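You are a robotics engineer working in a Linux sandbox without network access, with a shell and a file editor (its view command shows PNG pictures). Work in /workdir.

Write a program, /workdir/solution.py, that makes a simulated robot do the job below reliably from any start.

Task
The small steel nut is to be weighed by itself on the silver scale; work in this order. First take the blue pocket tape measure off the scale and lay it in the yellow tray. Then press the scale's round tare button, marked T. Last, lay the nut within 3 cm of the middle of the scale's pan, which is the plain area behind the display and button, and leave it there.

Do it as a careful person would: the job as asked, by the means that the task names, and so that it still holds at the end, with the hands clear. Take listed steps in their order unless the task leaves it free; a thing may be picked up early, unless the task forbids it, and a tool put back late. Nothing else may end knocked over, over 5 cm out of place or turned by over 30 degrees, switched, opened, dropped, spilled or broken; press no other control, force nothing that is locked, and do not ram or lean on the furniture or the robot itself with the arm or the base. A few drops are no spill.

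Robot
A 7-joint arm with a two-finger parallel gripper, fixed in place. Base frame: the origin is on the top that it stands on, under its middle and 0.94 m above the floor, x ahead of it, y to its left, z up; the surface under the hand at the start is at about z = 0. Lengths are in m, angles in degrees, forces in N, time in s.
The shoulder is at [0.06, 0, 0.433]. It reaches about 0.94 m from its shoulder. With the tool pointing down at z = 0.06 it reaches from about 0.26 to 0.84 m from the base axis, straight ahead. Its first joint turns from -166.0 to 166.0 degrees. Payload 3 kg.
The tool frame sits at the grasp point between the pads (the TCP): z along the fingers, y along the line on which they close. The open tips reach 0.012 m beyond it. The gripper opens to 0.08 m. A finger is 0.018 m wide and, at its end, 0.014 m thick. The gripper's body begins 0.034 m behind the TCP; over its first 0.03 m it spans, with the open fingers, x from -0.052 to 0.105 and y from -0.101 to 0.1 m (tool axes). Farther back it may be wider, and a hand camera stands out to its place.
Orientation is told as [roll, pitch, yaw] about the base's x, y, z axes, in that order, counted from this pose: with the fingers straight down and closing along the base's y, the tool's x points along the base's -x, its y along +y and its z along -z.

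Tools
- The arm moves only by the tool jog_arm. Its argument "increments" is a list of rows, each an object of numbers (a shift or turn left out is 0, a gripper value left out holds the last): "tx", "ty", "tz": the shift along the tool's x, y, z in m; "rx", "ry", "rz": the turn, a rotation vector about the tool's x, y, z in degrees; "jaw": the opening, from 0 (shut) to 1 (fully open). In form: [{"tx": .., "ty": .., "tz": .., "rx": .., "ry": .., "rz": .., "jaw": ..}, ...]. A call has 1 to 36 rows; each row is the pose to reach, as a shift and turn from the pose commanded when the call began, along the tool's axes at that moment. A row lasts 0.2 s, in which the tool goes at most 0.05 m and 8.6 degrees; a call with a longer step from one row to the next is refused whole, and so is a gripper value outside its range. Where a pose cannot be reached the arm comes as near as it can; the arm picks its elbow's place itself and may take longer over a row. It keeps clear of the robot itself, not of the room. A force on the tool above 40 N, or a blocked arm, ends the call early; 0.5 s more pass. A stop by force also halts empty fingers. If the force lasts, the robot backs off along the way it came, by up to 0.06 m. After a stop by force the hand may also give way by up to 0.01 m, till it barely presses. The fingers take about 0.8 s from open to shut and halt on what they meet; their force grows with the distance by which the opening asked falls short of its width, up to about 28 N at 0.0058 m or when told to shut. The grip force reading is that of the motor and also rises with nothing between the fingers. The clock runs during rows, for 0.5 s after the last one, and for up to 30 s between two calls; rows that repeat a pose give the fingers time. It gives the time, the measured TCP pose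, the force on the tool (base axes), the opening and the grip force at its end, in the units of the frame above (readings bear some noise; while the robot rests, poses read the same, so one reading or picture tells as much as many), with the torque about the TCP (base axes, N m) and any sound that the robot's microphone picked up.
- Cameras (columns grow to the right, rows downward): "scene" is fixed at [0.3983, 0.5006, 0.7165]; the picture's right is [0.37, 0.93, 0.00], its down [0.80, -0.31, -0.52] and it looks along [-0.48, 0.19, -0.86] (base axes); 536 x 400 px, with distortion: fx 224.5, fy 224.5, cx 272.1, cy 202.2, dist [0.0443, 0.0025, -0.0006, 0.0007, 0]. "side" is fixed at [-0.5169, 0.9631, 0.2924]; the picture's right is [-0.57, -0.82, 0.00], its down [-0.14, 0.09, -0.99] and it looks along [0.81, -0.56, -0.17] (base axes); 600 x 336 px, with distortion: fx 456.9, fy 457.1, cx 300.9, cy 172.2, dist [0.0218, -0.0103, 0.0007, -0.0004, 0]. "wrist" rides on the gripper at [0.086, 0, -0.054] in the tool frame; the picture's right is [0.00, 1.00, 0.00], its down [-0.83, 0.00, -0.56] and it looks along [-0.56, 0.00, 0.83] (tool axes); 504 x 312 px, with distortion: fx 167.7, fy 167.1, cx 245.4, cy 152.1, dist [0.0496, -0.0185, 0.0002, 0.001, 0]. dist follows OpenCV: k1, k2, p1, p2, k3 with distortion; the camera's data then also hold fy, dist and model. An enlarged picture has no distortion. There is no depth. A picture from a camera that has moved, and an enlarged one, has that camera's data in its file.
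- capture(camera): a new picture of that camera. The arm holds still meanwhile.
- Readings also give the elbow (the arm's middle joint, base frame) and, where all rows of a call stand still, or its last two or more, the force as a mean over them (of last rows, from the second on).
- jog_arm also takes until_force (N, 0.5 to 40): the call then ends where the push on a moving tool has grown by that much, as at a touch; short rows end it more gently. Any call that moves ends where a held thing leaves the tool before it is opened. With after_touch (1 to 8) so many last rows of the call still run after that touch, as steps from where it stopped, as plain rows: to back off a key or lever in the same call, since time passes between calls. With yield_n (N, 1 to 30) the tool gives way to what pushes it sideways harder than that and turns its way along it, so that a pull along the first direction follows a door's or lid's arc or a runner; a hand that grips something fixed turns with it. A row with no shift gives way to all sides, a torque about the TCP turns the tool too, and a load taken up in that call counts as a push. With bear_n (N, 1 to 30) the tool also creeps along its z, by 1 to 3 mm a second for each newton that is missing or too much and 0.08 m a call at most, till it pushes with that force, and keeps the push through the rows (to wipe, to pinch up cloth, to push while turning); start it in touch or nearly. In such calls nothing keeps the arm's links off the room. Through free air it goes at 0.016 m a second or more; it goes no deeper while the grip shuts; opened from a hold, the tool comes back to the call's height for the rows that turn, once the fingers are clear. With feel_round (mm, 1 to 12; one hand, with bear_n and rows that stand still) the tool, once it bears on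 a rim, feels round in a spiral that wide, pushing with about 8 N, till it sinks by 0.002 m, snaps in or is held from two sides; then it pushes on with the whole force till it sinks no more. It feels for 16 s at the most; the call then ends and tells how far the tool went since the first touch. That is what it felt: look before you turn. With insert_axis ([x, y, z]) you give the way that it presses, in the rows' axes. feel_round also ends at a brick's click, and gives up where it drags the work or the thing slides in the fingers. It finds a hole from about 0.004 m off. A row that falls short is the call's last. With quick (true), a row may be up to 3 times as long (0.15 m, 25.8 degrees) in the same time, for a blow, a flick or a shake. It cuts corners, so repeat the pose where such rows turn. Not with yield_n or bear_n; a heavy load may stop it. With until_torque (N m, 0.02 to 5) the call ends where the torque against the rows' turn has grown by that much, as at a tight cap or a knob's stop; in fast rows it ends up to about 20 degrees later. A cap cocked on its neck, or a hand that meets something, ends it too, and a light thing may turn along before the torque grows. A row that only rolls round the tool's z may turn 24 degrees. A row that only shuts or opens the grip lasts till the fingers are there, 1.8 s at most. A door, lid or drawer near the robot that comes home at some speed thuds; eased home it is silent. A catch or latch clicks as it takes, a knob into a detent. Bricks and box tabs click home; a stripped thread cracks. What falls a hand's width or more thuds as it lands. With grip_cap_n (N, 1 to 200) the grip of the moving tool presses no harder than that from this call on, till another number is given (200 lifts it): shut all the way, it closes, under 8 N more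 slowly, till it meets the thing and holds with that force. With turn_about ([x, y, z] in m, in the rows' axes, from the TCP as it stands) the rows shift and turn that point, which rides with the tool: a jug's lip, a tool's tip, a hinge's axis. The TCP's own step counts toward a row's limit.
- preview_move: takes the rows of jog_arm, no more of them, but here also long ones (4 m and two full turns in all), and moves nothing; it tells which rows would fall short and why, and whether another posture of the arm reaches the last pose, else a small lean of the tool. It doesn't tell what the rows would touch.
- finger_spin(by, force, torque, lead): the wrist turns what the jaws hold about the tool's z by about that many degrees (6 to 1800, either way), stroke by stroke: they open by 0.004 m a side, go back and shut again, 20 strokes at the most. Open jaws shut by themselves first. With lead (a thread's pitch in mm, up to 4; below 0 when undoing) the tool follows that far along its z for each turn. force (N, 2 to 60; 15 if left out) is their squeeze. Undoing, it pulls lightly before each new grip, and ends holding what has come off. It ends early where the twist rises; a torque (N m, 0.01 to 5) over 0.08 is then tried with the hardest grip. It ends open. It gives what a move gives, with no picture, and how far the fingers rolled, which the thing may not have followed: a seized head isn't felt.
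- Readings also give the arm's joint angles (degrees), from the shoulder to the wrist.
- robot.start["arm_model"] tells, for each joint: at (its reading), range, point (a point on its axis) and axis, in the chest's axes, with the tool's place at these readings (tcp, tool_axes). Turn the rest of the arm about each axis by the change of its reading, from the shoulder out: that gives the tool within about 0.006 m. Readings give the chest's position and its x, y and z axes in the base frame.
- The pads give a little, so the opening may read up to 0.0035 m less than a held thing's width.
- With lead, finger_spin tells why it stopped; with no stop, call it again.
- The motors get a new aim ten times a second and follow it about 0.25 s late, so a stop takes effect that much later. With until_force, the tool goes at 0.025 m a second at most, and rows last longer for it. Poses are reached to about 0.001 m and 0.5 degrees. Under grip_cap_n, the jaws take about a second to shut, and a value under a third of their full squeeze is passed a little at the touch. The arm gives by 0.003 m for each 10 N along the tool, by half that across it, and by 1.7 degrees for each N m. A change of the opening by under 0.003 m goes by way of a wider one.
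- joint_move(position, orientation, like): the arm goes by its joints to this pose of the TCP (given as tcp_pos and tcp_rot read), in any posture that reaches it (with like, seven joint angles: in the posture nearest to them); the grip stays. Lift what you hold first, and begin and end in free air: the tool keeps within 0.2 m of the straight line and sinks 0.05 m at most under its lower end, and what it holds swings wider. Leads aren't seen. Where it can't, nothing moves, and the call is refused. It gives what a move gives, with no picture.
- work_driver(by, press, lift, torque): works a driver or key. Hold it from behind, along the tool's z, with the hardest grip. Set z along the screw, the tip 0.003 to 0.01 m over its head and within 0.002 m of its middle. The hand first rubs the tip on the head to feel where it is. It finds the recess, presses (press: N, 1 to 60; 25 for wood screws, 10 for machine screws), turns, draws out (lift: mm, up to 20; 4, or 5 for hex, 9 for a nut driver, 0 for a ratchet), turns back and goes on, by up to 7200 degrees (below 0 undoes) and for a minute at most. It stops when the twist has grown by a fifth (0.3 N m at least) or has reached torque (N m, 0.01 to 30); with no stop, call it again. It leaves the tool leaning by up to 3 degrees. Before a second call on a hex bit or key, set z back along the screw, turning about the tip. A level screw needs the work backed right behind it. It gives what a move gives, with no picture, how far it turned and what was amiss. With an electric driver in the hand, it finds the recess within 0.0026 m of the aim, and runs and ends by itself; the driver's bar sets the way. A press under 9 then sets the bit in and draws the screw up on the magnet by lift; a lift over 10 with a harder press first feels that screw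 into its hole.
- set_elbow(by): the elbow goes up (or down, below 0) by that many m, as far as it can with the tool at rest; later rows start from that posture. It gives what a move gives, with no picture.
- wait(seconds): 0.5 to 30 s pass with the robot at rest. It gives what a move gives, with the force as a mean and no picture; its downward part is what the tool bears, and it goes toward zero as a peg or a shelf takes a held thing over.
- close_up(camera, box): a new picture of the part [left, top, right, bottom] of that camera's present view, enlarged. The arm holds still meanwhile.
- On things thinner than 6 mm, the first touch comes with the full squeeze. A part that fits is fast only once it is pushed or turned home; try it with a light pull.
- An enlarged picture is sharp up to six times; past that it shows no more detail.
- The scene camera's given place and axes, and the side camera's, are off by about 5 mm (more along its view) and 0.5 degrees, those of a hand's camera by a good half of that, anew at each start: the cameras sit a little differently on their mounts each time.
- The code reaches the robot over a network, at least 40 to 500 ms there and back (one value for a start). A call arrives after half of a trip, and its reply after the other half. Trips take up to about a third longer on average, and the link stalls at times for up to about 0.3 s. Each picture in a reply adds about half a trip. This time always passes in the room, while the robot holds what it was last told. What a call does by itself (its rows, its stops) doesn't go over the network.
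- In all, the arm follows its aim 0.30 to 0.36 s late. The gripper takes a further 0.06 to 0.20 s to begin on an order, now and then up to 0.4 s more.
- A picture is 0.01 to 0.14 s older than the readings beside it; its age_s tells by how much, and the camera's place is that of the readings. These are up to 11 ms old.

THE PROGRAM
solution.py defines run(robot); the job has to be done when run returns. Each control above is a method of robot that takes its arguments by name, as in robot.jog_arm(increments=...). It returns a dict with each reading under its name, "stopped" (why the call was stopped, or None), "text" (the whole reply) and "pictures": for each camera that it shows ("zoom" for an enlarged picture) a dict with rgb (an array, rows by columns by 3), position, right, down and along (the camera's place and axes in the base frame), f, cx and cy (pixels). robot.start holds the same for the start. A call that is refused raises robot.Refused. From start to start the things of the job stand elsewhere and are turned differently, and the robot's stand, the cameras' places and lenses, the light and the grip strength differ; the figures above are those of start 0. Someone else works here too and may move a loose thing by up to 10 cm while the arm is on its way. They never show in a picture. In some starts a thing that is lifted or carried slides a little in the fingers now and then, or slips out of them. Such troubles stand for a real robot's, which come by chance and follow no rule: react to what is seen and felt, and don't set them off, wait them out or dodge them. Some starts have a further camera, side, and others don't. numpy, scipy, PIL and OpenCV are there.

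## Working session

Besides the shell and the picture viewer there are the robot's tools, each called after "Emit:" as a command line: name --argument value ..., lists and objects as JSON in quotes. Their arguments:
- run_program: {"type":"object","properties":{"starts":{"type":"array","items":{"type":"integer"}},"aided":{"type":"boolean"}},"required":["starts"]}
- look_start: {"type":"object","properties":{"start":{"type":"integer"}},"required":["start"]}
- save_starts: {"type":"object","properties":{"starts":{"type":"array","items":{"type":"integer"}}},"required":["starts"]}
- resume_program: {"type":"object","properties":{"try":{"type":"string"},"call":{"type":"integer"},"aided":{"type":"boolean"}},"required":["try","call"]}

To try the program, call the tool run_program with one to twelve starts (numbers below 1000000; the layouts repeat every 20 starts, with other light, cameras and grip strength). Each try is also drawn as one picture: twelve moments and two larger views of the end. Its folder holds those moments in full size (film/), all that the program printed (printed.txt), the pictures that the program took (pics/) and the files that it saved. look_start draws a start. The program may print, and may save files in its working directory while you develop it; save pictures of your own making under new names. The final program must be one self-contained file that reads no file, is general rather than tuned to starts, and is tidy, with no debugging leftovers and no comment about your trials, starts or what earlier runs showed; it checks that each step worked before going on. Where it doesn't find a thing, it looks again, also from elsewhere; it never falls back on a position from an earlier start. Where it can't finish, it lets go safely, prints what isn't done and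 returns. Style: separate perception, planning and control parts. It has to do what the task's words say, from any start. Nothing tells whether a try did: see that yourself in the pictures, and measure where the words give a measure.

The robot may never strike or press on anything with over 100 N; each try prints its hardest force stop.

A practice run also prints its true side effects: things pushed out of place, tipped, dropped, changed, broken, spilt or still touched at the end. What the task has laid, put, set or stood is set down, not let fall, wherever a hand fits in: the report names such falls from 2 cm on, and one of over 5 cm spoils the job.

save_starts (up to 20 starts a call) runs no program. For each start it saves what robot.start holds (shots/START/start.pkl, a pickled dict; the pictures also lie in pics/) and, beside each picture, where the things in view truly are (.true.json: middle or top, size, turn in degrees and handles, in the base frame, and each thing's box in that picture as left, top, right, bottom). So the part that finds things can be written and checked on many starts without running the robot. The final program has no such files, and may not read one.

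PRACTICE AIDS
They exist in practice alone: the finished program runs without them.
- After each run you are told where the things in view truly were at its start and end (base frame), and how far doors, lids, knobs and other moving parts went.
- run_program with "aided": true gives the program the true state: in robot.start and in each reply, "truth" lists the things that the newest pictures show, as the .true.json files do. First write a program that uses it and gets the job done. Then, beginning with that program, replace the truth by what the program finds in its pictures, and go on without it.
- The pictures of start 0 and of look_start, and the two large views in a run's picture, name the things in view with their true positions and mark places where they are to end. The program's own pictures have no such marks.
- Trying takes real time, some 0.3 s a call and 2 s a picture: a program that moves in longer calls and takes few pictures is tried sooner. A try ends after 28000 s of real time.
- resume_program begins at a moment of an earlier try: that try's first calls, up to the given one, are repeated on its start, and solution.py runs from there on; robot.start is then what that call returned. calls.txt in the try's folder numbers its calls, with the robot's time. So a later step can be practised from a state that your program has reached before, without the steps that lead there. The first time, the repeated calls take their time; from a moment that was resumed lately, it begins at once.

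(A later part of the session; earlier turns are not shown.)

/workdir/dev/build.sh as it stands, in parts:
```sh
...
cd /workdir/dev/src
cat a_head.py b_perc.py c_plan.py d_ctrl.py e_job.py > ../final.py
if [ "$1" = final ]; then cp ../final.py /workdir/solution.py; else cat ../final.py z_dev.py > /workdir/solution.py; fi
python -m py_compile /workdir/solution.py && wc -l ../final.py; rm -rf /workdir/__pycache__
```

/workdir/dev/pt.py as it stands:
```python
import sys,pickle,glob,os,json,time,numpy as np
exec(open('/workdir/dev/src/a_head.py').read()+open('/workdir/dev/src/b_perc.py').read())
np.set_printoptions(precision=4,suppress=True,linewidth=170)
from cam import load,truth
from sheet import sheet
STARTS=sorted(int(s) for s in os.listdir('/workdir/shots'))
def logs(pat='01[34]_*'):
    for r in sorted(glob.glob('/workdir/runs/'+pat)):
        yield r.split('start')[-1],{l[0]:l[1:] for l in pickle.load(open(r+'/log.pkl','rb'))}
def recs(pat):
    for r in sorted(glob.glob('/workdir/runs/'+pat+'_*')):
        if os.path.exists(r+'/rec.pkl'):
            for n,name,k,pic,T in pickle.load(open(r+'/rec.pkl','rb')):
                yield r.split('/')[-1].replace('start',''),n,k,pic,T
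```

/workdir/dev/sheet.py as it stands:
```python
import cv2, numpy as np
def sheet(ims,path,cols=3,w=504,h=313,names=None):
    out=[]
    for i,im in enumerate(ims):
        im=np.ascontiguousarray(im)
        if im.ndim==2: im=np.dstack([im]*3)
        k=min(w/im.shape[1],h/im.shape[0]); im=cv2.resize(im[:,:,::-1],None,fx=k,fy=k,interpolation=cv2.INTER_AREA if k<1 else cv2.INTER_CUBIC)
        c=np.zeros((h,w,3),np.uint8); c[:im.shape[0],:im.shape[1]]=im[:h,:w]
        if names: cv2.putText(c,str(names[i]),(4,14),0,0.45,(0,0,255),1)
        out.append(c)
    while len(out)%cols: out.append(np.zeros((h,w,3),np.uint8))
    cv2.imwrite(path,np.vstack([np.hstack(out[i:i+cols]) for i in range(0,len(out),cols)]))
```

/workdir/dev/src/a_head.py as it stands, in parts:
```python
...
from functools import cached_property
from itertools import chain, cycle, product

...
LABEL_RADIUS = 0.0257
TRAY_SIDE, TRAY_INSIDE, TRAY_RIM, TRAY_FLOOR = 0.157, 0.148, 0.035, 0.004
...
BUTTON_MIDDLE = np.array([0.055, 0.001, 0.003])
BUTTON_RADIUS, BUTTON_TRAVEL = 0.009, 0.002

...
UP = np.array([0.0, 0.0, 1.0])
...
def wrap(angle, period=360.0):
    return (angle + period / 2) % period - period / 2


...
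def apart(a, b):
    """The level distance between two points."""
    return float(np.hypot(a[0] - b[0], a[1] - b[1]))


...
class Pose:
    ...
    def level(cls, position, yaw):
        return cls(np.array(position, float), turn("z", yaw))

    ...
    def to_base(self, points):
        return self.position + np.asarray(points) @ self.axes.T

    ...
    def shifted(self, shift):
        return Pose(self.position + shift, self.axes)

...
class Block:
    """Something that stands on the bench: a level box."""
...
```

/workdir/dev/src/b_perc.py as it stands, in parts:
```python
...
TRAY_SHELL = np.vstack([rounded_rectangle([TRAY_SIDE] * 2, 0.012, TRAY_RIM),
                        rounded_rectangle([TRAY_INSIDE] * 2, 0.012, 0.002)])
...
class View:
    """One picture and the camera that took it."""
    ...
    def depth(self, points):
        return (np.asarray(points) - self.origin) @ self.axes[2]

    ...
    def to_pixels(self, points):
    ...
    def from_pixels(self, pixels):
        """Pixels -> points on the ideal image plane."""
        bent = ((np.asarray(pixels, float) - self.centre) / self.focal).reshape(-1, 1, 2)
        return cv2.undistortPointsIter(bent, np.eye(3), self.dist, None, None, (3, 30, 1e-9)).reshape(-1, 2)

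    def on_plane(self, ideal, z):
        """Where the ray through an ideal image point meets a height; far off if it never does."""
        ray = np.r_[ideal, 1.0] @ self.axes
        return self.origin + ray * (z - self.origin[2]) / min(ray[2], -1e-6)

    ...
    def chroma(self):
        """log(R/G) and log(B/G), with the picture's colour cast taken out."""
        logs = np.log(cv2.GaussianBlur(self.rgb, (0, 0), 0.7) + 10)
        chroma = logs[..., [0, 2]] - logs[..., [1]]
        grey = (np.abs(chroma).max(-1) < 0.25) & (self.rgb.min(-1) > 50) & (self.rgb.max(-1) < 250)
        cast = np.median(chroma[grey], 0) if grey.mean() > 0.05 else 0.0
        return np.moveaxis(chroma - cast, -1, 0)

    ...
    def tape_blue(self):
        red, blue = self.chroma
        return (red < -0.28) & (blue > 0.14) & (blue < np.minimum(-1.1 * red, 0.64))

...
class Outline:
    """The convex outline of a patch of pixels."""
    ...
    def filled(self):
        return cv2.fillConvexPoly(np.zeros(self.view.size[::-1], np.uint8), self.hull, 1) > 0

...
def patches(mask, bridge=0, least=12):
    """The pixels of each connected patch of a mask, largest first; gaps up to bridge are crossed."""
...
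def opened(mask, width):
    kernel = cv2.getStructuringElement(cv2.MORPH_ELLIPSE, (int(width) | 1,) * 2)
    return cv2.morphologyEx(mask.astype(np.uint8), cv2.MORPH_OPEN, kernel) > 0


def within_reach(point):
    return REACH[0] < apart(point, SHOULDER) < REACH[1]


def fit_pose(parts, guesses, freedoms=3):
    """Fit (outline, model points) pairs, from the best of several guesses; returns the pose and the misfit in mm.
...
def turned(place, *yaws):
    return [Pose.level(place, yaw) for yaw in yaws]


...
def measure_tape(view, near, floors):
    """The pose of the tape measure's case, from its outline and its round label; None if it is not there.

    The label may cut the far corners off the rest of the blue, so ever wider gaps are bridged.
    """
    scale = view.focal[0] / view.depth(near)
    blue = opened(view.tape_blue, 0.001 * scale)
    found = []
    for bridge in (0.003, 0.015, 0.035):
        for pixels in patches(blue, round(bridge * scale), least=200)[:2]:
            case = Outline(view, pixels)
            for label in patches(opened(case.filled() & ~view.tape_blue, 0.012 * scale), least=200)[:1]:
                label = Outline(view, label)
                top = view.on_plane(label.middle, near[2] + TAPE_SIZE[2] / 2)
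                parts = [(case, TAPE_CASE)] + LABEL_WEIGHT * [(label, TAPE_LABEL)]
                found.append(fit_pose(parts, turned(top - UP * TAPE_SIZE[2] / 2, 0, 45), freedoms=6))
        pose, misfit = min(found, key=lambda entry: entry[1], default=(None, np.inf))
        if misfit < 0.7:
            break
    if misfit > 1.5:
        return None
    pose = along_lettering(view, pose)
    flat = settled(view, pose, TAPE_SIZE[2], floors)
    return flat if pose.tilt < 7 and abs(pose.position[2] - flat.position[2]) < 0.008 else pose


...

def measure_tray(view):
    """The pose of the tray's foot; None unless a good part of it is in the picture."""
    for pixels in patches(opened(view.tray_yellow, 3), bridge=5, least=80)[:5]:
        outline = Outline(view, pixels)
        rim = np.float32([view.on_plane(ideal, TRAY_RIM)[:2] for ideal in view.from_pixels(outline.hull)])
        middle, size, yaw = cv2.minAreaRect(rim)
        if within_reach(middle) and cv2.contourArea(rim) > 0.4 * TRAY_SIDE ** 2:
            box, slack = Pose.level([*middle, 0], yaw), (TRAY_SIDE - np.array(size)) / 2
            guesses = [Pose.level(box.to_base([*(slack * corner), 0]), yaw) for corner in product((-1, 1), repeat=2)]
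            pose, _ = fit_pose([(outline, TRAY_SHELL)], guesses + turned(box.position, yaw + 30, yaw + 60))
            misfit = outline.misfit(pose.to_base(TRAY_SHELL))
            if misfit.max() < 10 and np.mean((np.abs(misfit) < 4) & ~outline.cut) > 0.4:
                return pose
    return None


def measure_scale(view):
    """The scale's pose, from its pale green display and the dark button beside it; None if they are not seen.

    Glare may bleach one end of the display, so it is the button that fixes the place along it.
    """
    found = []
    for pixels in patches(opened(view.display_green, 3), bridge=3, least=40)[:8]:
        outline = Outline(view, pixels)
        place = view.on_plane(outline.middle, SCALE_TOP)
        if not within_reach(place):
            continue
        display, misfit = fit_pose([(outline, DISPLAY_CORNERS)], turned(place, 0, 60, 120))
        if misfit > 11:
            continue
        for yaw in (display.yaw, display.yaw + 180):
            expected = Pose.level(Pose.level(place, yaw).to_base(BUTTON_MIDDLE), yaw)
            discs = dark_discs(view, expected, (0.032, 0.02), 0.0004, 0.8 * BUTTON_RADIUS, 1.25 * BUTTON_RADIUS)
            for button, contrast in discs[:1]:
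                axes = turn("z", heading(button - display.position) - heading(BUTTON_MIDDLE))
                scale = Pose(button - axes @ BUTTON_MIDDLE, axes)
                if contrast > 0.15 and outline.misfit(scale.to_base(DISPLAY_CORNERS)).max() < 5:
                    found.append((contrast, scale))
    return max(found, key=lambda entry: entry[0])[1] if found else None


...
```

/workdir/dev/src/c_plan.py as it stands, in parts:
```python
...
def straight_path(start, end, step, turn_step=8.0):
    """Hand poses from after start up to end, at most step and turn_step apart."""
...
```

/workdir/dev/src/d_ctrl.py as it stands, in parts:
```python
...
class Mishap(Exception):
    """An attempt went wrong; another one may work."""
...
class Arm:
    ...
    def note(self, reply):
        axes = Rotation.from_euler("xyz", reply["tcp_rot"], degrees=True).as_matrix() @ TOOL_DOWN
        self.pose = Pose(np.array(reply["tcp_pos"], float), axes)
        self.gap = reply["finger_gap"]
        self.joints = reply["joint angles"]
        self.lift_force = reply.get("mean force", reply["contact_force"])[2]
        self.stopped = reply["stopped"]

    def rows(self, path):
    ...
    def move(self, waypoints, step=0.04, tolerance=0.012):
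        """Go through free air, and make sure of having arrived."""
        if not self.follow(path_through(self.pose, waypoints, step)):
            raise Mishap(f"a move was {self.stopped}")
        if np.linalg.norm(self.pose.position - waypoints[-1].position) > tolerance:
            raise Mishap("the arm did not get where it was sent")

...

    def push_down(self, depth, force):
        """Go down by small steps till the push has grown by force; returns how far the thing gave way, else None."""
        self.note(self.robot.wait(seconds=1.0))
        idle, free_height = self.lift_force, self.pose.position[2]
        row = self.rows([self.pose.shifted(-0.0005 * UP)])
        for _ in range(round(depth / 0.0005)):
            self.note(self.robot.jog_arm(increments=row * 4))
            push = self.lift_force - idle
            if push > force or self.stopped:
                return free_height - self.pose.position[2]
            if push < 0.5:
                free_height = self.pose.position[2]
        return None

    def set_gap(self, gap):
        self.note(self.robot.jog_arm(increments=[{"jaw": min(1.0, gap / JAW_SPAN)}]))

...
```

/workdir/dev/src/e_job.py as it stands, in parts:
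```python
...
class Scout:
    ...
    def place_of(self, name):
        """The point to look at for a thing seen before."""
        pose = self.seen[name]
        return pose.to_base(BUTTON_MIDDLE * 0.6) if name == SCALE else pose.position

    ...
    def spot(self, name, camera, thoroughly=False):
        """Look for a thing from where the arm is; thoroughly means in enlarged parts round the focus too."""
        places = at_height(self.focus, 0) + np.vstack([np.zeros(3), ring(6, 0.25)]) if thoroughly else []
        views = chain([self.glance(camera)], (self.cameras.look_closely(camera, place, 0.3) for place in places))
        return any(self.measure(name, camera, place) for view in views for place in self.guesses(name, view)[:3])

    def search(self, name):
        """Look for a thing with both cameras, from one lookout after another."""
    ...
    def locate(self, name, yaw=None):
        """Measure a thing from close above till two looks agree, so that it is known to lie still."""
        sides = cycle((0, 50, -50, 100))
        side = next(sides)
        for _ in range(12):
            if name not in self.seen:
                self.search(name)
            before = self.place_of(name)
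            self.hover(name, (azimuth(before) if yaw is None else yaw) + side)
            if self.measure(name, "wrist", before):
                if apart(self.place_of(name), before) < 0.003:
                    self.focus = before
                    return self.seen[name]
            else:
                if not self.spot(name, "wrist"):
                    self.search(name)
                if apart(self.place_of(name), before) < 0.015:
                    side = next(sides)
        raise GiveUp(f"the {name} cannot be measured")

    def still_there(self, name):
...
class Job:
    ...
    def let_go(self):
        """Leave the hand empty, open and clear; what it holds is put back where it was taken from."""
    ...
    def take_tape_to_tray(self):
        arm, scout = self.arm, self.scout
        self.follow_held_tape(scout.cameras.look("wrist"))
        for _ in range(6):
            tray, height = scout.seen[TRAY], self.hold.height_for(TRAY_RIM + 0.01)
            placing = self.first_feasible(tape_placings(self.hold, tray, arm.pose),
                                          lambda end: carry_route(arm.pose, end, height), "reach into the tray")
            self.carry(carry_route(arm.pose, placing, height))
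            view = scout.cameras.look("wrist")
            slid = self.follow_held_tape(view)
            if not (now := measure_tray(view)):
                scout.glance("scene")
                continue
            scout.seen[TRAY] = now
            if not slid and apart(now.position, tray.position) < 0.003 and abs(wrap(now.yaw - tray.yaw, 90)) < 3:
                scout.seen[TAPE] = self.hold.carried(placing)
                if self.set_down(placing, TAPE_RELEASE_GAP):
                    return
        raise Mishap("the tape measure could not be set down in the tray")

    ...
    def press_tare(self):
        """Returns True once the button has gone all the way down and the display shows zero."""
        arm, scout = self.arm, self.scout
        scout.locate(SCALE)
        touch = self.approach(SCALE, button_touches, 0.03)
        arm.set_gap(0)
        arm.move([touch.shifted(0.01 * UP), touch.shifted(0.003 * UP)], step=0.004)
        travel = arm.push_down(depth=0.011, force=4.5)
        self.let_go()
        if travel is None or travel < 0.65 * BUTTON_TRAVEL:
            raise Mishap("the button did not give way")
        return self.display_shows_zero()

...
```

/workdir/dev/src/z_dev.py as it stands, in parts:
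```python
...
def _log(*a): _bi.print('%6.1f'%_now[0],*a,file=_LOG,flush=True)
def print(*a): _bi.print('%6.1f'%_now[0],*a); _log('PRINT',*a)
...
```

```bash
cd /workdir/runs; for s in 15 0 5; do grep -B9 mount_error 017_start$s/log.txt | grep -v close_up | cut -c1-130; done; cd ../dev; python - <<'E'
from pt import *
for s,n,k,pic,T in recs('017'):
    if (s,n)==('017_5',46):
        v=View(pic)
        for xy in ((325,165),(300,135),(335,180),(250,200),(200,130),(160,185),(260,250)):
            print(xy,v.rgb[xy[1],xy[0]],v.chroma[:,xy[1],xy[0]].round(2))
E
for s in 0 1 2 8 11 15 153; do echo $s; grep "measure_nut" ../runs/017_start$s/log.txt | cut -c24-110 | tail -n +2 | head -6; done
```

```text
  16.0 11 jog_arm 15 {}  [0.3773, 0.5713, 0.1242] [-0.2, 0.1, 61.1] F [0.18, 0.34, -0.67] gap 0.0798   
  16.0       measure_tape [0.3744 0.572  0.033 ] yaw 44.8 tilt 0.0 err [-2.4  3.8 -1. ] -0.2 truetilt 0
  19.5 13 jog_arm 10 {}  [0.3732, 0.5718, 0.1206] [-0.1, 0.0, 101.0] F [-0.03, -0.17, 0.01] gap 0.0798   
  19.5       measure_tape [0.3755 0.5723 0.033 ] yaw 47.0 tilt 0.0 err [-3.4  4.4 -1. ] 2.0 truetilt 0
  23.8 15 jog_arm 14 {}  [0.3758, 0.572, 0.1215] [0.1, 0.1, 21.3] F [0.07, 0.13, 0.08] gap 0.0798   
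  23.8       measure_tape [0.3739 0.5724 0.033 ] yaw 45.4 tilt 0.0 err [-2.3  3.2 -1. ] 0.4 truetilt 0
  23.8       mount_error (array([-0.0012,  0.0006,  0.    ]), 0.00016241857522736325)
  28.3 20 jog_arm 15 {}  [0.3447, 0.6813, 0.1235] [0.0, -0.2, 67.0] F [0.04, 0.36, -0.31] gap 0.0801   
  28.3       measure_tape [0.3445 0.6796 0.033 ] yaw 45.2 tilt 0.0 err [-7.1  6.3 -1. ] 0.2 truetilt 0
  31.8 22 jog_arm 10 {}  [0.3446, 0.6791, 0.1211] [-0.1, -0.1, 107.2] F [-0.21, 0.29, -0.03] gap 0.0801   
  31.8       measure_tape [0.3428 0.683  0.033 ] yaw 46.9 tilt 0.0 err [-8.3  2.7 -1. ] 1.9 truetilt 0
  36.0 24 jog_arm 14 {}  [0.3429, 0.6828, 0.1222] [0.2, 0.1, 27.5] F [-0.13, 0.09, -0.14] gap 0.0801   
  36.0       measure_tape [0.3436 0.6763 0.033 ] yaw 44.3 tilt 0.0 err [-4.2  8.  -1. ] -0.7 truetilt 0
  36.0       mount_error (array([0.0026, 0.0046, 0.    ]), 0.00010769257923670672)
  11.8 12 jog_arm 15 {}  [0.4069, 0.6151, 0.1208] [0.0, 0.1, 60.4] F [0.38, 0.5, -0.64] gap 0.08   
  11.8       measure_tape [0.407  0.6127 0.033 ] yaw 45.1 tilt 0.0 err [-4.8 -1.9 -1. ] 0.1 truetilt 0
  14.6 14 jog_arm 10 {}  [0.407, 0.6116, 0.1233] [-0.2, 0.2, 100.4] F [-0.01, 0.02, -0.2] gap 0.08   
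  14.6       measure_tape [0.4046 0.6121 0.033 ] yaw 46.8 tilt 0.0 err [-2.6 -3.2 -1. ] 1.8 truetilt 0
  18.2 16 jog_arm 14 {}  [0.4041, 0.6134, 0.1221] [0.2, 0.0, 20.5] F [0.0, -0.08, -0.27] gap 0.08   
  18.2       measure_tape [0.4091 0.612  0.033 ] yaw 44.8 tilt 0.0 err [-5.7  0.1 -1. ] -0.2 truetilt 0
  18.2       mount_error (array([ 0.0031, -0.0016,  0.    ]), 0.00010195466878798465)
(325, 165) [ 86. 119. 157.] [-0.25  0.25]
(300, 135) [64. 73. 81.] [-0.07  0.09]
(335, 180) [ 64. 110. 158.] [-0.43  0.33]
(250, 200) [125. 133. 136.] [-0.02  0.02]
(200, 130) [25. 50. 72.] [-0.49  0.31]
(160, 185) [ 33.  74. 113.] [-0.63  0.37]
(260, 250) [ 63. 116. 167.] [-0.5   0.34]
0
t [0.1638 0.6557 0.004 ] yaw 46.0 tilt 0.0 err [1.  2.1 0. ] 1.0 truetilt 0
t [0.164  0.6562 0.004 ] yaw 46.5 tilt 0.0 err [0.6 2.  0. ] 1.5 truetilt 0
t [0.1642 0.6558 0.004 ] yaw 44.8 tilt 0.0 err [0.7 2.4 0. ] -0.2 truetilt 0
t [0.1648 0.6564 0.004 ] yaw 43.5 tilt 0.0 err [-0.1  2.4  0. ] -1.5 truetilt 0
t [0.3422 0.6782 0.022 ] yaw 11.0 tilt 0.0 err [-1.  2. -0.] 4.0 truetilt 0
1
t [0.2687 0.6238 0.004 ] yaw 46.5 tilt 0.0 err [-1.1 -1.4  0. ] 1.5 truetilt 0
t [0.2687 0.624  0.004 ] yaw 46.3 tilt 0.0 err [-1.2 -1.6  0. ] 1.3 truetilt 0
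t [0.2685 0.6242 0.004 ] yaw 46.2 tilt 0.0 err [-1.2 -1.9  0. ] 1.2 truetilt 0
t None
t [0.2685 0.6242 0.004 ] yaw 45.7 tilt 0.0 err [-1.2 -1.9  0. ] 0.7 truetilt 0
t [0.4454 0.6483 0.022 ] yaw 2.2 tilt 0.0 err [-2.2 -0.8 -0. ] 2.2 truetilt 0
2
t [0.2709 0.6221 0.004 ] yaw 47.5 tilt 0.0 err [-1.5  1.3  0. ] 2.5 truetilt 0
t [0.271  0.6221 0.004 ] yaw 46.5 tilt 0.0 err [-1.5  1.3  0. ] 1.5 truetilt 0
t [0.2707 0.6221 0.004 ] yaw 45.8 tilt 0.0 err [-1.3  1.1  0. ] 0.8 truetilt 0
t None
t [0.2705 0.6217 0.004 ] yaw 45.7 tilt 0.0 err [-0.9  1.3  0. ] 0.7 truetilt 0
t [0.4471 0.6447 0.022 ] yaw 1.8 tilt 0.0 err [-0.8  2.  -0. ] 2.8 truetilt 0
8
t [0.1975 0.6911 0.004 ] yaw 45.0 tilt 0.0 err [1.7 1.  0. ] -0.0 truetilt 0
t [0.1974 0.6911 0.004 ] yaw 44.3 tilt 0.0 err [1.8 0.9 0. ] -0.7 truetilt 0
t [0.1975 0.6907 0.004 ] yaw 44.6 tilt 0.0 err [1.9 1.3 0. ] -0.4 truetilt 0
t None
t None
t [0.1478 0.7447 0.004 ] yaw 43.9 tilt 0.0 err [ 1.1 -0.6  0. ] -0.1 truetilt 0
11
t [0.5781 0.2978 0.004 ] yaw 3.0 tilt 0.0 err [1.9 2.2 0. ] 3.0 truetilt 0
t [0.578  0.2981 0.004 ] yaw 0.6 tilt 0.0 err [2.  1.9 0. ] 0.6 truetilt 0
t None
t None
t [0.5408 0.3766 0.004 ] yaw 53.1 tilt 0.0 err [0.8 3.5 0. ] 0.1 truetilt 0
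t [0.5398 0.378  0.004 ] yaw 54.2 tilt 0.0 err [2.  2.2 0. ] 1.2 truetilt 0
15
t [0.1988 0.5497 0.004 ] yaw 44.8 tilt 0.0 err [1.  2.2 0. ] -0.2 truetilt 0
t [0.1996 0.5493 0.004 ] yaw 44.7 tilt 0.0 err [0.8 3.  0. ] -0.3 truetilt 0
t [0.2002 0.5499 0.004 ] yaw 41.7 tilt 0.0 err [-0.1  3.   0. ] -3.3 truetilt 0
t [0.3706 0.5779 0.022 ] yaw 5.2 tilt 0.0 err [-1.5  1.1 -0. ] 3.2 truetilt 0
t [0.3702 0.5771 0.022 ] yaw 4.7 tilt 0.0 err [-1.1  1.9 -0. ] 2.7 truetilt 0
153
t [0.1961 0.6215 0.004 ] yaw 46.4 tilt 0.0 err [ 1.7 -1.   0. ] 1.4 truetilt 0
t [0.1959 0.6215 0.004 ] yaw 45.8 tilt 0.0 err [ 1.8 -1.2  0. ] 0.8 truetilt 0
t [0.1965 0.6213 0.004 ] yaw 45.2 tilt 0.0 err [ 1.6 -0.6  0. ] 0.2 truetilt 0
t [0.1967 0.6223 0.004 ] yaw 43.1 tilt 0.0 err [ 0.7 -1.2  0. ] -1.9 truetilt 0
t [0.371  0.6428 0.022 ] yaw 8.0 tilt 0.0 err [ 2.1  0.1 -0. ] 3.0 truetilt 0
```

```bash
cd /workdir/dev; cat > ed.py <<'E'
def edit(p):
    global s,path
    path='/workdir/dev/src/'+p; s=open(path).read()
def save(): open(path,'w').write(s)
def rep(a,b):
    global s
    assert s.count(a)==1,(a,s.count(a)); s=s.replace(a,b)
def cut(a,b,new=''):
    global s
    i=s.index(a); j=s.index(b,i); t=s[i:j]; s=s[:i]+new+s[j:]; return t
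E
python - <<'E'
exec(open('ed.py').read())
edit('b_perc.py')
rep('def within_reach','''def round_part(mask):
    """The pixels of the widest part of a mask, without its narrower offshoots."""
    def distance_inside(area):
        return cv2.distanceTransform(area.astype(np.uint8), cv2.DIST_L2, cv2.DIST_MASK_PRECISE)

    width = distance_inside(mask)
    radius = 0.75 * width.max()
    return np.argwhere(mask & (distance_inside(width < radius) <= radius))[:, ::-1]


def within_reach''')
rep('''            for label in patches(opened(case.filled() & ~view.tape_blue, 0.012 * scale), least=200)[:1]:
                label = Outline(view, label)
''','''            label_pixels = round_part(case.filled() & ~view.tape_blue)
            if len(label_pixels) > (LABEL_RADIUS * scale) ** 2 / 2:
                label = Outline(view, label_pixels)
''')
cut('def measure_tray','def measure_scale','''def measure_tray(view, expected=None):
    """The pose of the tray's foot; None unless two of its corners are seen, or one where it is expected."""
    for pixels in patches(opened(view.tray_yellow, 3), bridge=5, least=80)[:5]:
        outline = Outline(view, pixels)
        rim = np.float32([view.on_plane(ideal, TRAY_RIM)[:2] for ideal in view.from_pixels(outline.hull)])
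        middle, size, yaw = cv2.minAreaRect(rim)
        if not within_reach(middle) or cv2.contourArea(rim) < 0.3 * TRAY_SIDE ** 2:
            continue
        box, slack = Pose.level([*middle, 0], yaw), (TRAY_SIDE - np.array(size)) / 2
        guesses = [Pose.level(box.to_base([*(slack * corner), 0]), yaw) for corner in product((-1, 1), repeat=2)]
        pose, _ = fit_pose([(outline, TRAY_SHELL)], guesses + turned(box.position, yaw + 30, yaw + 60))
        misfit = outline.misfit(pose.to_base(TRAY_SHELL))
        needed = 0.2 if expected and apart(pose.position, expected.position) < 0.025 else 0.4
        if misfit.max() < 10 and np.mean((np.abs(misfit) < 4) & ~outline.cut) > needed:
            return pose
    return None


''')
save()
edit('d_ctrl.py')
cut('    def push_down','    def set_gap','''    def press(self, depth, force):
        """Creep down till the push has grown by force and back off at once; returns whether a click was heard."""
        bottom = self.pose.shifted(-depth * UP)
        path = straight_path(self.pose, bottom, 0.0005) + [bottom.shifted(back * UP) for back in (0.004, 0.01)]
        reply = self.robot.jog_arm(increments=self.rows(path), until_force=force, after_touch=2)
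        self.note(reply)
        return "heard: click" in reply["text"]

''')
save()
edit('e_job.py')
rep('''        arm.move([touch.shifted(0.01 * UP), touch.shifted(0.003 * UP)], step=0.004)
        travel = arm.push_down(depth=0.011, force=4.5)
        self.let_go()
        if travel is None or travel < 0.65 * BUTTON_TRAVEL:
            raise Mishap("the button did not give way")
''','''        arm.move([touch.shifted(0.01 * UP), touch.shifted(0.005 * UP)], step=0.004)
        if not arm.press(depth=0.014, force=4):
            raise Mishap("the button did not click")
        self.let_go()
''')
rep('''"""Returns True once the button has gone all the way down and the display shows zero."""''','''"""Returns True once the button has clicked and the display shows zero."""''')
rep('''        sides = cycle((0, 50, -50, 100))
        side = next(sides)
        for _ in range(12):
''','''        for side in np.repeat([0, 50, -50, 100], [4, 3, 3, 3]):
''')
rep('''            else:
                if not self.spot(name, "wrist"):
                    self.search(name)
                if apart(self.place_of(name), before) < 0.015:
                    side = next(sides)
''','''            elif not self.spot(name, "wrist"):
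                self.search(name)
''')
rep('''if not (now := measure_tray(view)):''','''if not (now := measure_tray(view, tray)):''')
save()
edit('a_head.py')
rep('chain, cycle, product','chain, product')
rep('BUTTON_RADIUS, BUTTON_TRAVEL = 0.009, 0.002','BUTTON_RADIUS = 0.009')
save()
edit('z_dev.py')
rep("or '')\n","or '')\n                if 'after_touch' in k: _log(list(r.keys()),r['text'])\n")
save()
E
./build.sh; cat > t13.py <<'E'
from pt import *
import collections
E=collections.defaultdict(list)
for s,n,k,pic,T in recs('017'):
    if 'box' in k and 'pocket tape measure' in T:
        v=View(pic); t=T['pocket tape measure']; c=np.array(t['centre'])
        if np.abs(v.to_pixels(c)-v.size/2).max()<40 and v.tape_blue.mean()>0.004:
            p=measure_tape(v,c,[Block(Pose.level(c,0),np.array([.1,.1]),c[2]-0.016)])
            key=k['camera']+('far' if v.depth(c)>0.3 else '')
            if p is None or (p.tilt>0 and v.depth(c)<0.3): print(s,n,key,p and (p.position-c,p.tilt))
            if p: E[key].append([*(np.abs(p.position-c)*1000),abs(wrap(p.yaw-t['yaw'],180))])
for k,e in E.items(): print(k,len(e),np.percentile(e,[50,100],axis=0).round(1))
for s,n,k,pic,T in recs('017'):
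    if s=='017_1' and 'box' not in k and k['camera']=='wrist' and 38<n<100:
        v=View(pic); t=T['yellow to test tray']; e=Pose.level([0.2009,0.255,0],7.6)
        p=measure_tray(v,e); print(n,p and ((p.position-t['top']).round(4),round(wrap(p.yaw-t['yaw'],90),1)),end=' ')
E
python t13.py
```

```text
1208 ../final.py
017_0 25 wrist (array([ 0.0087, -0.0028, -0.001 ]), np.float64(8.537736462515939e-07))
017_1 25 wrist (array([ 0.0044,  0.0026, -0.001 ]), np.float64(8.537736462515939e-07))
017_1 186 wrist (array([ 0.0031,  0.0037, -0.001 ]), np.float64(1.2074182697257333e-06))
017_11 2 scenefar None
017_11 23 wrist (array([ 0.0032, -0.0033, -0.001 ]), np.float64(8.537736462515939e-07))
017_11 50 wrist (array([ 0.0028, -0.0012, -0.001 ]), np.float64(8.537736462515939e-07))
017_153 21 wrist (array([ 0.0051,  0.0034, -0.001 ]), np.float64(8.537736462515939e-07))
017_2 20 wrist (array([ 0.0047, -0.0015, -0.001 ]), np.float64(8.537736462515939e-07))
017_5 13 wrist (array([ 0.002 ,  0.0047, -0.001 ]), np.float64(8.537736462515939e-07))
017_5 15 wrist (array([-0.0003,  0.0041, -0.001 ]), np.float64(8.537736462515939e-07))
017_5 20 wrist (array([ 0.0022,  0.0049, -0.001 ]), np.float64(8.537736462515939e-07))
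017_5 24 wrist (array([ 0.0028,  0.0049, -0.001 ]), np.float64(8.537736462515939e-07))
017_8 15 wrist (array([ 0.0023,  0.0003, -0.001 ]), np.float64(8.537736462515939e-07))
017_8 28 wrist (array([ 0.0034,  0.0012, -0.001 ]), np.float64(8.537736462515939e-07))
scenefar 7 [[ 3.4  4.6  1.   0.7]
 [14.5  7.2 10.4  1.4]]
wristfar 14 [[ 4.9  3.6  1.   1.1]
 [23.3 16.8 20.6  8.5]]
wrist 83 [[3.5 1.7 1.  1. ]
 [9.9 6.1 1.  3.6]]
39 (array([ 0.0031, -0.0032, -0.002 ]), np.float64(0.4)) 43 (array([ 0.0028, -0.003 , -0.002 ]), np.float64(0.4)) 47 (array([ 0.003 , -0.0029, -0.002 ]), np.float64(0.4)) 51 (array([ 0.003 , -0.0029, -0.002 ]), np.float64(0.4)) 55 (array([ 0.0031, -0.0032, -0.002 ]), np.float64(0.4)) 59 (array([ 0.0033, -0.0032, -0.002 ]), np.float64(0.3)) 70 None 80 None 87 (array([ 0.0083,  0.0006, -0.002 ]), np.float64(-1.3)) 90 (array([ 0.0084,  0.0014, -0.002 ]), np.float64(-0.6)) 95 (array([ 0.0067,  0.0027, -0.002 ]), np.float64(1.3)) 
```

Emit:
run_program --starts '[1,5,3,14,18,124,147,159,201,226]' --aided true

```text
start 1: the program ran to its end; ended at 223 s after 159 calls; force stops 0; side effects: none; picture: runs/018_start1/film.png
truly, at the start (base frame, m): pocket tape measure middle [0.441, 0.643, 0.034], turned -135.0 degrees; yellow to test tray top [0.189, 0.259, 0.002], turned -171.0 degrees; parts scale tare button middle [0.331, 0.68, 0.019], slid to -0.0 (shut 0.0, open 0.002); nut middle [0.269, 0.622, 0.004], turned -135.0 degrees; parts scale pan top [0.444, 0.645, 0.018], turned -135.0 degrees; yellow tray middle [0.189, 0.259, 0.018], turned -171.0 degrees
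truly, at the end (base frame, m): pocket tape measure middle [0.184, 0.257, 0.02], turned -175.0 degrees; yellow to test tray top [0.19, 0.259, 0.002], turned -171.0 degrees; parts scale tare button middle [0.331, 0.68, 0.019], slid to -0.0 (shut 0.0, open 0.002); nut middle [0.444, 0.646, 0.022], turned -120.0 degrees; parts scale pan top [0.444, 0.645, 0.018], turned -135.0 degrees; yellow tray middle [0.19, 0.259, 0.018], turned -171.0 degrees; paper towel roll middle [0.481, 0.204, 0.105], turned -135.0 degrees; laptop power supply middle [0.361, 0.021, 0.014], turned -135.0 degrees; work glove middle [0.449, 0.43, 0.011]
truly, parts that move: parts scale tare button slides from 0 (shut) to 2 (open) mm: -0 at the start, -0 to -0 on the way, -0 at the end; pull-out desk tray slides from 0 (shut) to 250 (open) mm: 0 at the start, 0 to 0 on the way, 0 at the end; laptop lid turns from 0 (shut) to 125 (open) degrees: 96 at the start, 96 to 96 on the way, 96 at the end
  57.7 Trying again to lay the tape measure in the tray: it slipped out of the fingers.
 166.3 Trying again to lay the nut on the middle of the pan: it slipped out of the fingers.
 216.9 Done: the tape measure is in the tray, the scale is tared, and the nut lies on its pan.
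 222.8 calls 159 pics 58 previews 16 real 280 cpu 8

start 5: the program ran to its end; ended at 150 s after 118 calls; force stops 0; side effects: none; picture: runs/018_start5/film.png
truly, at the start (base frame, m): pocket tape measure middle [0.405, 0.608, 0.034], turned -135.0 degrees; yellow to test tray top [0.107, 0.419, 0.002], turned -23.0 degrees; parts scale tare button middle [0.296, 0.644, 0.019], slid to -0.0 (shut 0.0, open 0.002); nut middle [0.233, 0.587, 0.004], turned -135.0 degrees; parts scale pan top [0.408, 0.61, 0.018], turned -135.0 degrees; paper towel roll middle [0.445, 0.169, 0.105], turned -135.0 degrees; work glove middle [0.414, 0.395, 0.011]; yellow tray middle [0.107, 0.419, 0.018], turned -23.0 degrees; long cardboard box middle [0.612, 0.103, 0.068], turned -143.0 degrees; laptop power supply middle [0.325, -0.014, 0.014], turned -135.0 degrees; laptop lead middle [0.628, 0.286, 0.005]; parts scale middle [0.396, 0.622, 0.009], turned -135.0 degrees
truly, at the end (base frame, m): pocket tape measure middle [0.099, 0.413, 0.02], turned -136.0 degrees; yellow to test tray top [0.107, 0.419, 0.002], turned -23.0 degrees; parts scale tare button middle [0.296, 0.644, 0.019], slid to -0.0 (shut 0.0, open 0.002); nut middle [0.408, 0.609, 0.022], turned -119.0 degrees; parts scale pan top [0.408, 0.61, 0.018], turned -135.0 degrees; yellow tray middle [0.107, 0.419, 0.018], turned -23.0 degrees; work glove middle [0.414, 0.395, 0.011]; parts scale middle [0.396, 0.622, 0.009], turned -135.0 degrees; paper towel roll middle [0.445, 0.169, 0.105], turned -135.0 degrees; pull-out desk tray middle [0.397, 0.537, -0.099], slid to 0.0 (shut 0.0, open 0.25)
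truly, parts that move: parts scale tare button slides from 0 (shut) to 2 (open) mm: -0 at the start, -0 to -0 on the way, -0 at the end; pull-out desk tray slides from 0 (shut) to 250 (open) mm: 0 at the start, 0 to 0 on the way, 0 at the end; laptop lid turns from 0 (shut) to 125 (open) degrees: 96 at the start, 96 to 96 on the way, 96 at the end
  43.2 Trying again to lay the tape measure in the tray: it slipped out of the fingers.
 146.0 Done: the tape measure is in the tray, the scale is tared, and the nut lies on its pan.
 149.9 calls 118 pics 44 previews 8 real 191 cpu 6

start 3: the program ran to its end; ended at 166 s after 95 calls; force stops 0; side effects: none; picture: runs/018_start3/film.png
truly, at the start (base frame, m): pocket tape measure middle [0.406, 0.608, 0.034], turned -135.0 degrees; yellow to test tray top [0.159, 0.292, 0.002], turned 79.0 degrees; parts scale tare button middle [0.296, 0.644, 0.019], slid to -0.0 (shut 0.0, open 0.002); nut middle [0.233, 0.587, 0.004], turned -135.0 degrees; parts scale pan top [0.409, 0.61, 0.018], turned -135.0 degrees; yellow tray middle [0.159, 0.292, 0.018], turned 79.0 degrees
truly, at the end (base frame, m): pocket tape measure middle [0.15, 0.289, 0.02], turned -155.0 degrees; yellow to test tray top [0.16, 0.291, 0.002], turned 79.0 degrees; parts scale tare button middle [0.296, 0.644, 0.019], slid to -0.0 (shut 0.0, open 0.002); nut middle [0.41, 0.609, 0.022], turned -121.0 degrees; parts scale pan top [0.409, 0.61, 0.018], turned -135.0 degrees; yellow tray middle [0.16, 0.291, 0.018], turned 79.0 degrees; paper towel roll middle [0.445, 0.169, 0.105], turned -135.0 degrees; work glove middle [0.414, 0.395, 0.011]; laptop power supply middle [0.325, -0.014, 0.014], turned -135.0 degrees
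truly, parts that move: parts scale tare button slides from 0 (shut) to 2 (open) mm: -0 at the start, -0 to -0 on the way, -0 at the end; laptop lid turns from 0 (shut) to 125 (open) degrees: 96 at the start, 96 to 96 on the way, 96 at the end
 160.1 Done: the tape measure is in the tray, the scale is tared, and the nut lies on its pan.
 166.2 calls 95 pics 35 previews 7 real 194 cpu 5

start 14: the program ran to its end; ended at 203 s after 146 calls; force stops 0; side effects: none; picture: runs/018_start14/film.png
truly, at the start (base frame, m): pocket tape measure middle [0.667, 0.193, 0.034], turned 180.0 degrees; yellow to test tray top [0.179, 0.277, 0.002], turned -73.0 degrees; parts scale tare button middle [0.615, 0.296, 0.019], slid to -0.0 (shut 0.0, open 0.002); nut middle [0.53, 0.3, 0.004], turned 180.0 degrees; parts scale pan top [0.67, 0.192, 0.018], turned 180.0 degrees; work glove middle [0.522, 0.036, 0.011]; paper towel roll middle [0.384, -0.146, 0.105], turned 180.0 degrees; parts scale middle [0.67, 0.21, 0.009], turned 180.0 degrees; laptop lead middle [0.596, -0.192, 0.005]
truly, at the end (base frame, m): pocket tape measure middle [0.173, 0.278, 0.02], turned 179.0 degrees; yellow to test tray top [0.179, 0.277, 0.002], turned -73.0 degrees; parts scale tare button middle [0.615, 0.296, 0.019], slid to -0.0 (shut 0.0, open 0.002); nut middle [0.674, 0.189, 0.022], turned 137.0 degrees; parts scale pan top [0.67, 0.192, 0.018], turned 180.0 degrees; yellow tray middle [0.179, 0.277, 0.018], turned -73.0 degrees
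truly, parts that move: parts scale tare button slides from 0 (shut) to 2 (open) mm: -0 at the start, -0 to -0 on the way, -0 at the end; laptop lid turns from 0 (shut) to 125 (open) degrees: 96 at the start, 96 to 96 on the way, 96 at the end
  47.4 Trying again to lay the tape measure in the tray: it slipped out of the fingers.
  82.6 Trying again to lay the tape measure in the tray: it slipped out of the fingers.
 198.2 Done: the tape measure is in the tray, the scale is tared, and the nut lies on its pan.
 202.9 calls 146 pics 58 previews 10 real 263 cpu 8

start 18: the program ran to its end; ended at 147 s after 97 calls; force stops 0; side effects: none; picture: runs/018_start18/film.png
truly, at the start (base frame, m): pocket tape measure middle [0.37, 0.714, 0.034], turned -135.0 degrees; yellow to test tray top [0.076, 0.572, 0.002], turned 99.0 degrees; parts scale tare button middle [0.261, 0.75, 0.019], slid to -0.0 (shut 0.0, open 0.002); nut middle [0.198, 0.693, 0.004], turned -135.0 degrees; parts scale pan top [0.373, 0.716, 0.018], turned -135.0 degrees; yellow tray middle [0.076, 0.572, 0.018], turned 99.0 degrees
truly, at the end (base frame, m): pocket tape measure middle [0.071, 0.569, 0.02], turned -136.0 degrees; yellow to test tray top [0.076, 0.572, 0.002], turned 99.0 degrees; parts scale tare button middle [0.261, 0.75, 0.019], slid to -0.0 (shut 0.0, open 0.002); nut middle [0.368, 0.708, 0.022], turned -174.0 degrees; parts scale pan top [0.373, 0.716, 0.018], turned -135.0 degrees; yellow tray middle [0.076, 0.572, 0.018], turned 99.0 degrees; work glove middle [0.378, 0.501, 0.011]; parts scale middle [0.36, 0.729, 0.009], turned -135.0 degrees; pull-out desk tray middle [0.361, 0.643, -0.099], slid to 0.0 (shut 0.0, open 0.25)
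truly, parts that move: parts scale tare button slides from 0 (shut) to 2 (open) mm: -0 at the start, -0 to -0 on the way, -0 at the end; pull-out desk tray slides from 0 (shut) to 250 (open) mm: 0 at the start, 0 to 0 on the way, 0 at the end; laptop lid turns from 0 (shut) to 125 (open) degrees: 96 at the start, 96 to 96 on the way, 96 at the end
 140.1 Done: the tape measure is in the tray, the scale is tared, and the nut lies on its pan.
 146.8 calls 97 pics 35 previews 9 real 185 cpu 5

start 124: the program ran to its end; ended at 148 s after 107 calls; force stops 0; side effects: none; picture: runs/018_start124/film.png
truly, at the start (base frame, m): pocket tape measure middle [0.405, 0.608, 0.034], turned -135.0 degrees; yellow to test tray top [0.035, 0.397, 0.002], turned 98.0 degrees; parts scale tare button middle [0.296, 0.644, 0.019], slid to -0.0 (shut 0.0, open 0.002); nut middle [0.233, 0.587, 0.004], turned -135.0 degrees; parts scale pan top [0.408, 0.61, 0.018], turned -135.0 degrees; yellow tray middle [0.035, 0.397, 0.018], turned 98.0 degrees
truly, at the end (base frame, m): pocket tape measure middle [0.025, 0.394, 0.02], turned -135.0 degrees; yellow to test tray top [0.035, 0.397, 0.002], turned 98.0 degrees; parts scale tare button middle [0.296, 0.644, 0.019], slid to -0.0 (shut 0.0, open 0.002); nut middle [0.407, 0.609, 0.022], turned -119.0 degrees; parts scale pan top [0.408, 0.61, 0.018], turned -135.0 degrees; yellow tray middle [0.035, 0.397, 0.018], turned 98.0 degrees; work glove middle [0.414, 0.395, 0.011]
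truly, parts that move: parts scale tare button slides from 0 (shut) to 2 (open) mm: -0 at the start, -0 to -0 on the way, -0 at the end; pull-out desk tray slides from 0 (shut) to 250 (open) mm: 0 at the start, 0 to 0 on the way, 0 at the end; laptop lid turns from 0 (shut) to 125 (open) degrees: 96 at the start, 96 to 96 on the way, 96 at the end
 142.6 Done: the tape measure is in the tray, the scale is tared, and the nut lies on its pan.
 148.4 calls 107 pics 38 previews 6 real 190 cpu 5

start 147: the program ran to its end; ended at 150 s after 92 calls; force stops 0; side effects: none; picture: runs/018_start147/film.png
truly, at the start (base frame, m): pocket tape measure middle [0.335, 0.608, 0.034], turned -135.0 degrees; yellow to test tray top [-0.006, 0.352, 0.002], turned -34.0 degrees; parts scale tare button middle [0.225, 0.644, 0.019], slid to -0.0 (shut 0.0, open 0.002); nut middle [0.163, 0.587, 0.004], turned -135.0 degrees; parts scale pan top [0.338, 0.61, 0.018], turned -135.0 degrees; yellow tray middle [-0.006, 0.352, 0.018], turned -34.0 degrees
truly, at the end (base frame, m): pocket tape measure middle [-0.011, 0.349, 0.02], turned -135.0 degrees; yellow to test tray top [-0.006, 0.352, 0.002], turned -34.0 degrees; parts scale tare button middle [0.225, 0.644, 0.019], slid to -0.0 (shut 0.0, open 0.002); nut middle [0.336, 0.609, 0.022], turned -174.0 degrees; parts scale pan top [0.338, 0.61, 0.018], turned -135.0 degrees; yellow tray middle [-0.006, 0.352, 0.018], turned -34.0 degrees; work glove middle [0.343, 0.395, 0.011]; paper towel roll middle [0.375, 0.169, 0.105], turned -135.0 degrees
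truly, parts that move: parts scale tare button slides from 0 (shut) to 2 (open) mm: -0 at the start, -0 to -0 on the way, -0 at the end; laptop lid turns from 0 (shut) to 125 (open) degrees: 96 at the start, 96 to 96 on the way, 96 at the end
 143.5 Done: the tape measure is in the tray, the scale is tared, and the nut lies on its pan.
 150.0 calls 92 pics 33 previews 6 real 190 cpu 5

start 159: the program ran to its end; ended at 49 s after 39 calls; force stops 0; side effects: none; picture: runs/018_start159/film.png
truly, at the start (base frame, m): pocket tape measure middle [0.717, 0.193, 0.034], turned 180.0 degrees; yellow to test tray top [0.318, 0.289, 0.002], turned 11.0 degrees; parts scale tare button middle [0.665, 0.296, 0.019], slid to -0.0 (shut 0.0, open 0.002); nut middle [0.58, 0.3, 0.004], turned 180.0 degrees; parts scale pan top [0.72, 0.192, 0.018], turned 180.0 degrees; paper towel roll middle [0.434, -0.146, 0.105], turned 180.0 degrees; long cardboard box middle [0.505, -0.31, 0.068], turned 172.0 degrees; laptop lead middle [0.646, -0.192, 0.005]; laptop power supply middle [0.22, -0.19, 0.014], turned 180.0 degrees; work glove middle [0.572, 0.036, 0.011]; right monitor screen middle [0.589, -0.458, 0.402], turned to 2.9 degrees (shut -4.0, open 14.0); right monitor middle [0.586, -0.482, 0.172], turned 173.0 degrees; pack of surface wipes middle [0.12, -0.325, 0.027], turned -176.0 degrees
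truly, at the end (base frame, m): pocket tape measure middle [0.717, 0.193, 0.034], turned 180.0 degrees; yellow to test tray top [0.318, 0.289, 0.002], turned 11.0 degrees; parts scale tare button middle [0.665, 0.296, 0.019], slid to -0.0 (shut 0.0, open 0.002); nut middle [0.58, 0.3, 0.004], turned 180.0 degrees; parts scale pan top [0.72, 0.192, 0.018], turned 180.0 degrees; paper towel roll middle [0.434, -0.146, 0.105], turned 180.0 degrees; long cardboard box middle [0.505, -0.31, 0.068], turned 172.0 degrees; right monitor screen middle [0.589, -0.458, 0.402], turned to 2.9 degrees (shut -4.0, open 14.0); laptop power supply middle [0.22, -0.19, 0.014], turned 180.0 degrees; work glove middle [0.572, 0.036, 0.011]; laptop lead middle [0.646, -0.192, 0.005]
truly, parts that move: parts scale tare button slides from 0 (shut) to 2 (open) mm: -0 at the start, -0 to -0 on the way, -0 at the end; right monitor screen turns from -4 (shut) to 14 (open) degrees: 2.9 at the start, 2.9 to 2.9 on the way, 2.9 at the end
  43.4 Stopped: the tape measure is nowhere to be seen. Not done: lay the tape measure in the tray; press the tare button; lay the nut on the middle of the pan; check that the tape measure is still in the tray.
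  48.6 calls 39 pics 28 previews 0 real 71 cpu 10

start 201: the program ran to its end; ended at 154 s after 98 calls; force stops 0; side effects: none; picture: runs/018_start201/film.png
truly, at the start (base frame, m): pocket tape measure middle [0.441, 0.643, 0.034], turned -135.0 degrees; yellow to test tray top [0.189, 0.259, 0.002], turned -171.0 degrees; parts scale tare button middle [0.331, 0.68, 0.019], slid to -0.0 (shut 0.0, open 0.002); nut middle [0.269, 0.622, 0.004], turned -135.0 degrees; parts scale pan top [0.444, 0.645, 0.018], turned -135.0 degrees; yellow tray middle [0.189, 0.259, 0.018], turned -171.0 degrees
truly, at the end (base frame, m): pocket tape measure middle [0.186, 0.264, 0.02], turned -175.0 degrees; yellow to test tray top [0.189, 0.259, 0.002], turned -171.0 degrees; parts scale tare button middle [0.331, 0.68, 0.019], slid to -0.0 (shut 0.0, open 0.002); nut middle [0.443, 0.641, 0.022], turned -122.0 degrees; parts scale pan top [0.444, 0.645, 0.018], turned -135.0 degrees; yellow tray middle [0.189, 0.259, 0.018], turned -171.0 degrees; paper towel roll middle [0.481, 0.204, 0.105], turned -135.0 degrees; laptop power supply middle [0.361, 0.021, 0.014], turned -135.0 degrees; work glove middle [0.449, 0.43, 0.011]
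truly, parts that move: parts scale tare button slides from 0 (shut) to 2 (open) mm: -0 at the start, -0 to -0 on the way, -0 at the end; pull-out desk tray slides from 0 (shut) to 250 (open) mm: 0 at the start, 0 to 0 on the way, 0 at the end; laptop lid turns from 0 (shut) to 125 (open) degrees: 96 at the start, 96 to 96 on the way, 96 at the end
 146.8 Done: the tape measure is in the tray, the scale is tared, and the nut lies on its pan.
 154.2 calls 98 pics 35 previews 9 real 192 cpu 5

start 226: the program ran to its end; ended at 149 s after 94 calls; force stops 0; side effects: none; picture: runs/018_start226/film.png
truly, at the start (base frame, m): pocket tape measure middle [0.405, 0.679, 0.034], turned -135.0 degrees; yellow to test tray top [0.036, 0.459, 0.002], turned -21.0 degrees; parts scale tare button middle [0.296, 0.715, 0.019], slid to -0.0 (shut 0.0, open 0.002); nut middle [0.233, 0.658, 0.004], turned -135.0 degrees; parts scale pan top [0.408, 0.68, 0.018], turned -135.0 degrees; paper towel roll middle [0.445, 0.24, 0.105], turned -135.0 degrees; work glove middle [0.414, 0.465, 0.011]; laptop power supply middle [0.325, 0.057, 0.014], turned -135.0 degrees; long cardboard box middle [0.612, 0.173, 0.068], turned -143.0 degrees; laptop lead middle [0.628, 0.357, 0.005]
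truly, at the end (base frame, m): pocket tape measure middle [0.031, 0.457, 0.02], turned -136.0 degrees; yellow to test tray top [0.036, 0.459, 0.002], turned -21.0 degrees; parts scale tare button middle [0.296, 0.715, 0.019], slid to -0.0 (shut 0.0, open 0.002); nut middle [0.408, 0.682, 0.022], turned -117.0 degrees; parts scale pan top [0.408, 0.68, 0.018], turned -135.0 degrees; yellow tray middle [0.036, 0.459, 0.018], turned -21.0 degrees; work glove middle [0.414, 0.465, 0.011]
truly, parts that move: parts scale tare button slides from 0 (shut) to 2 (open) mm: -0 at the start, -0 to -0 on the way, -0 at the end; pull-out desk tray slides from 0 (shut) to 250 (open) mm: 0 at the start, 0 to 0 on the way, 0 at the end; laptop lid turns from 0 (shut) to 125 (open) degrees: 96 at the start, 96 to 96 on the way, 96 at the end
 142.6 Done: the tape measure is in the tray, the scale is tared, and the nut lies on its pan.
 149.3 calls 94 pics 34 previews 6 real 188 cpu 4
```

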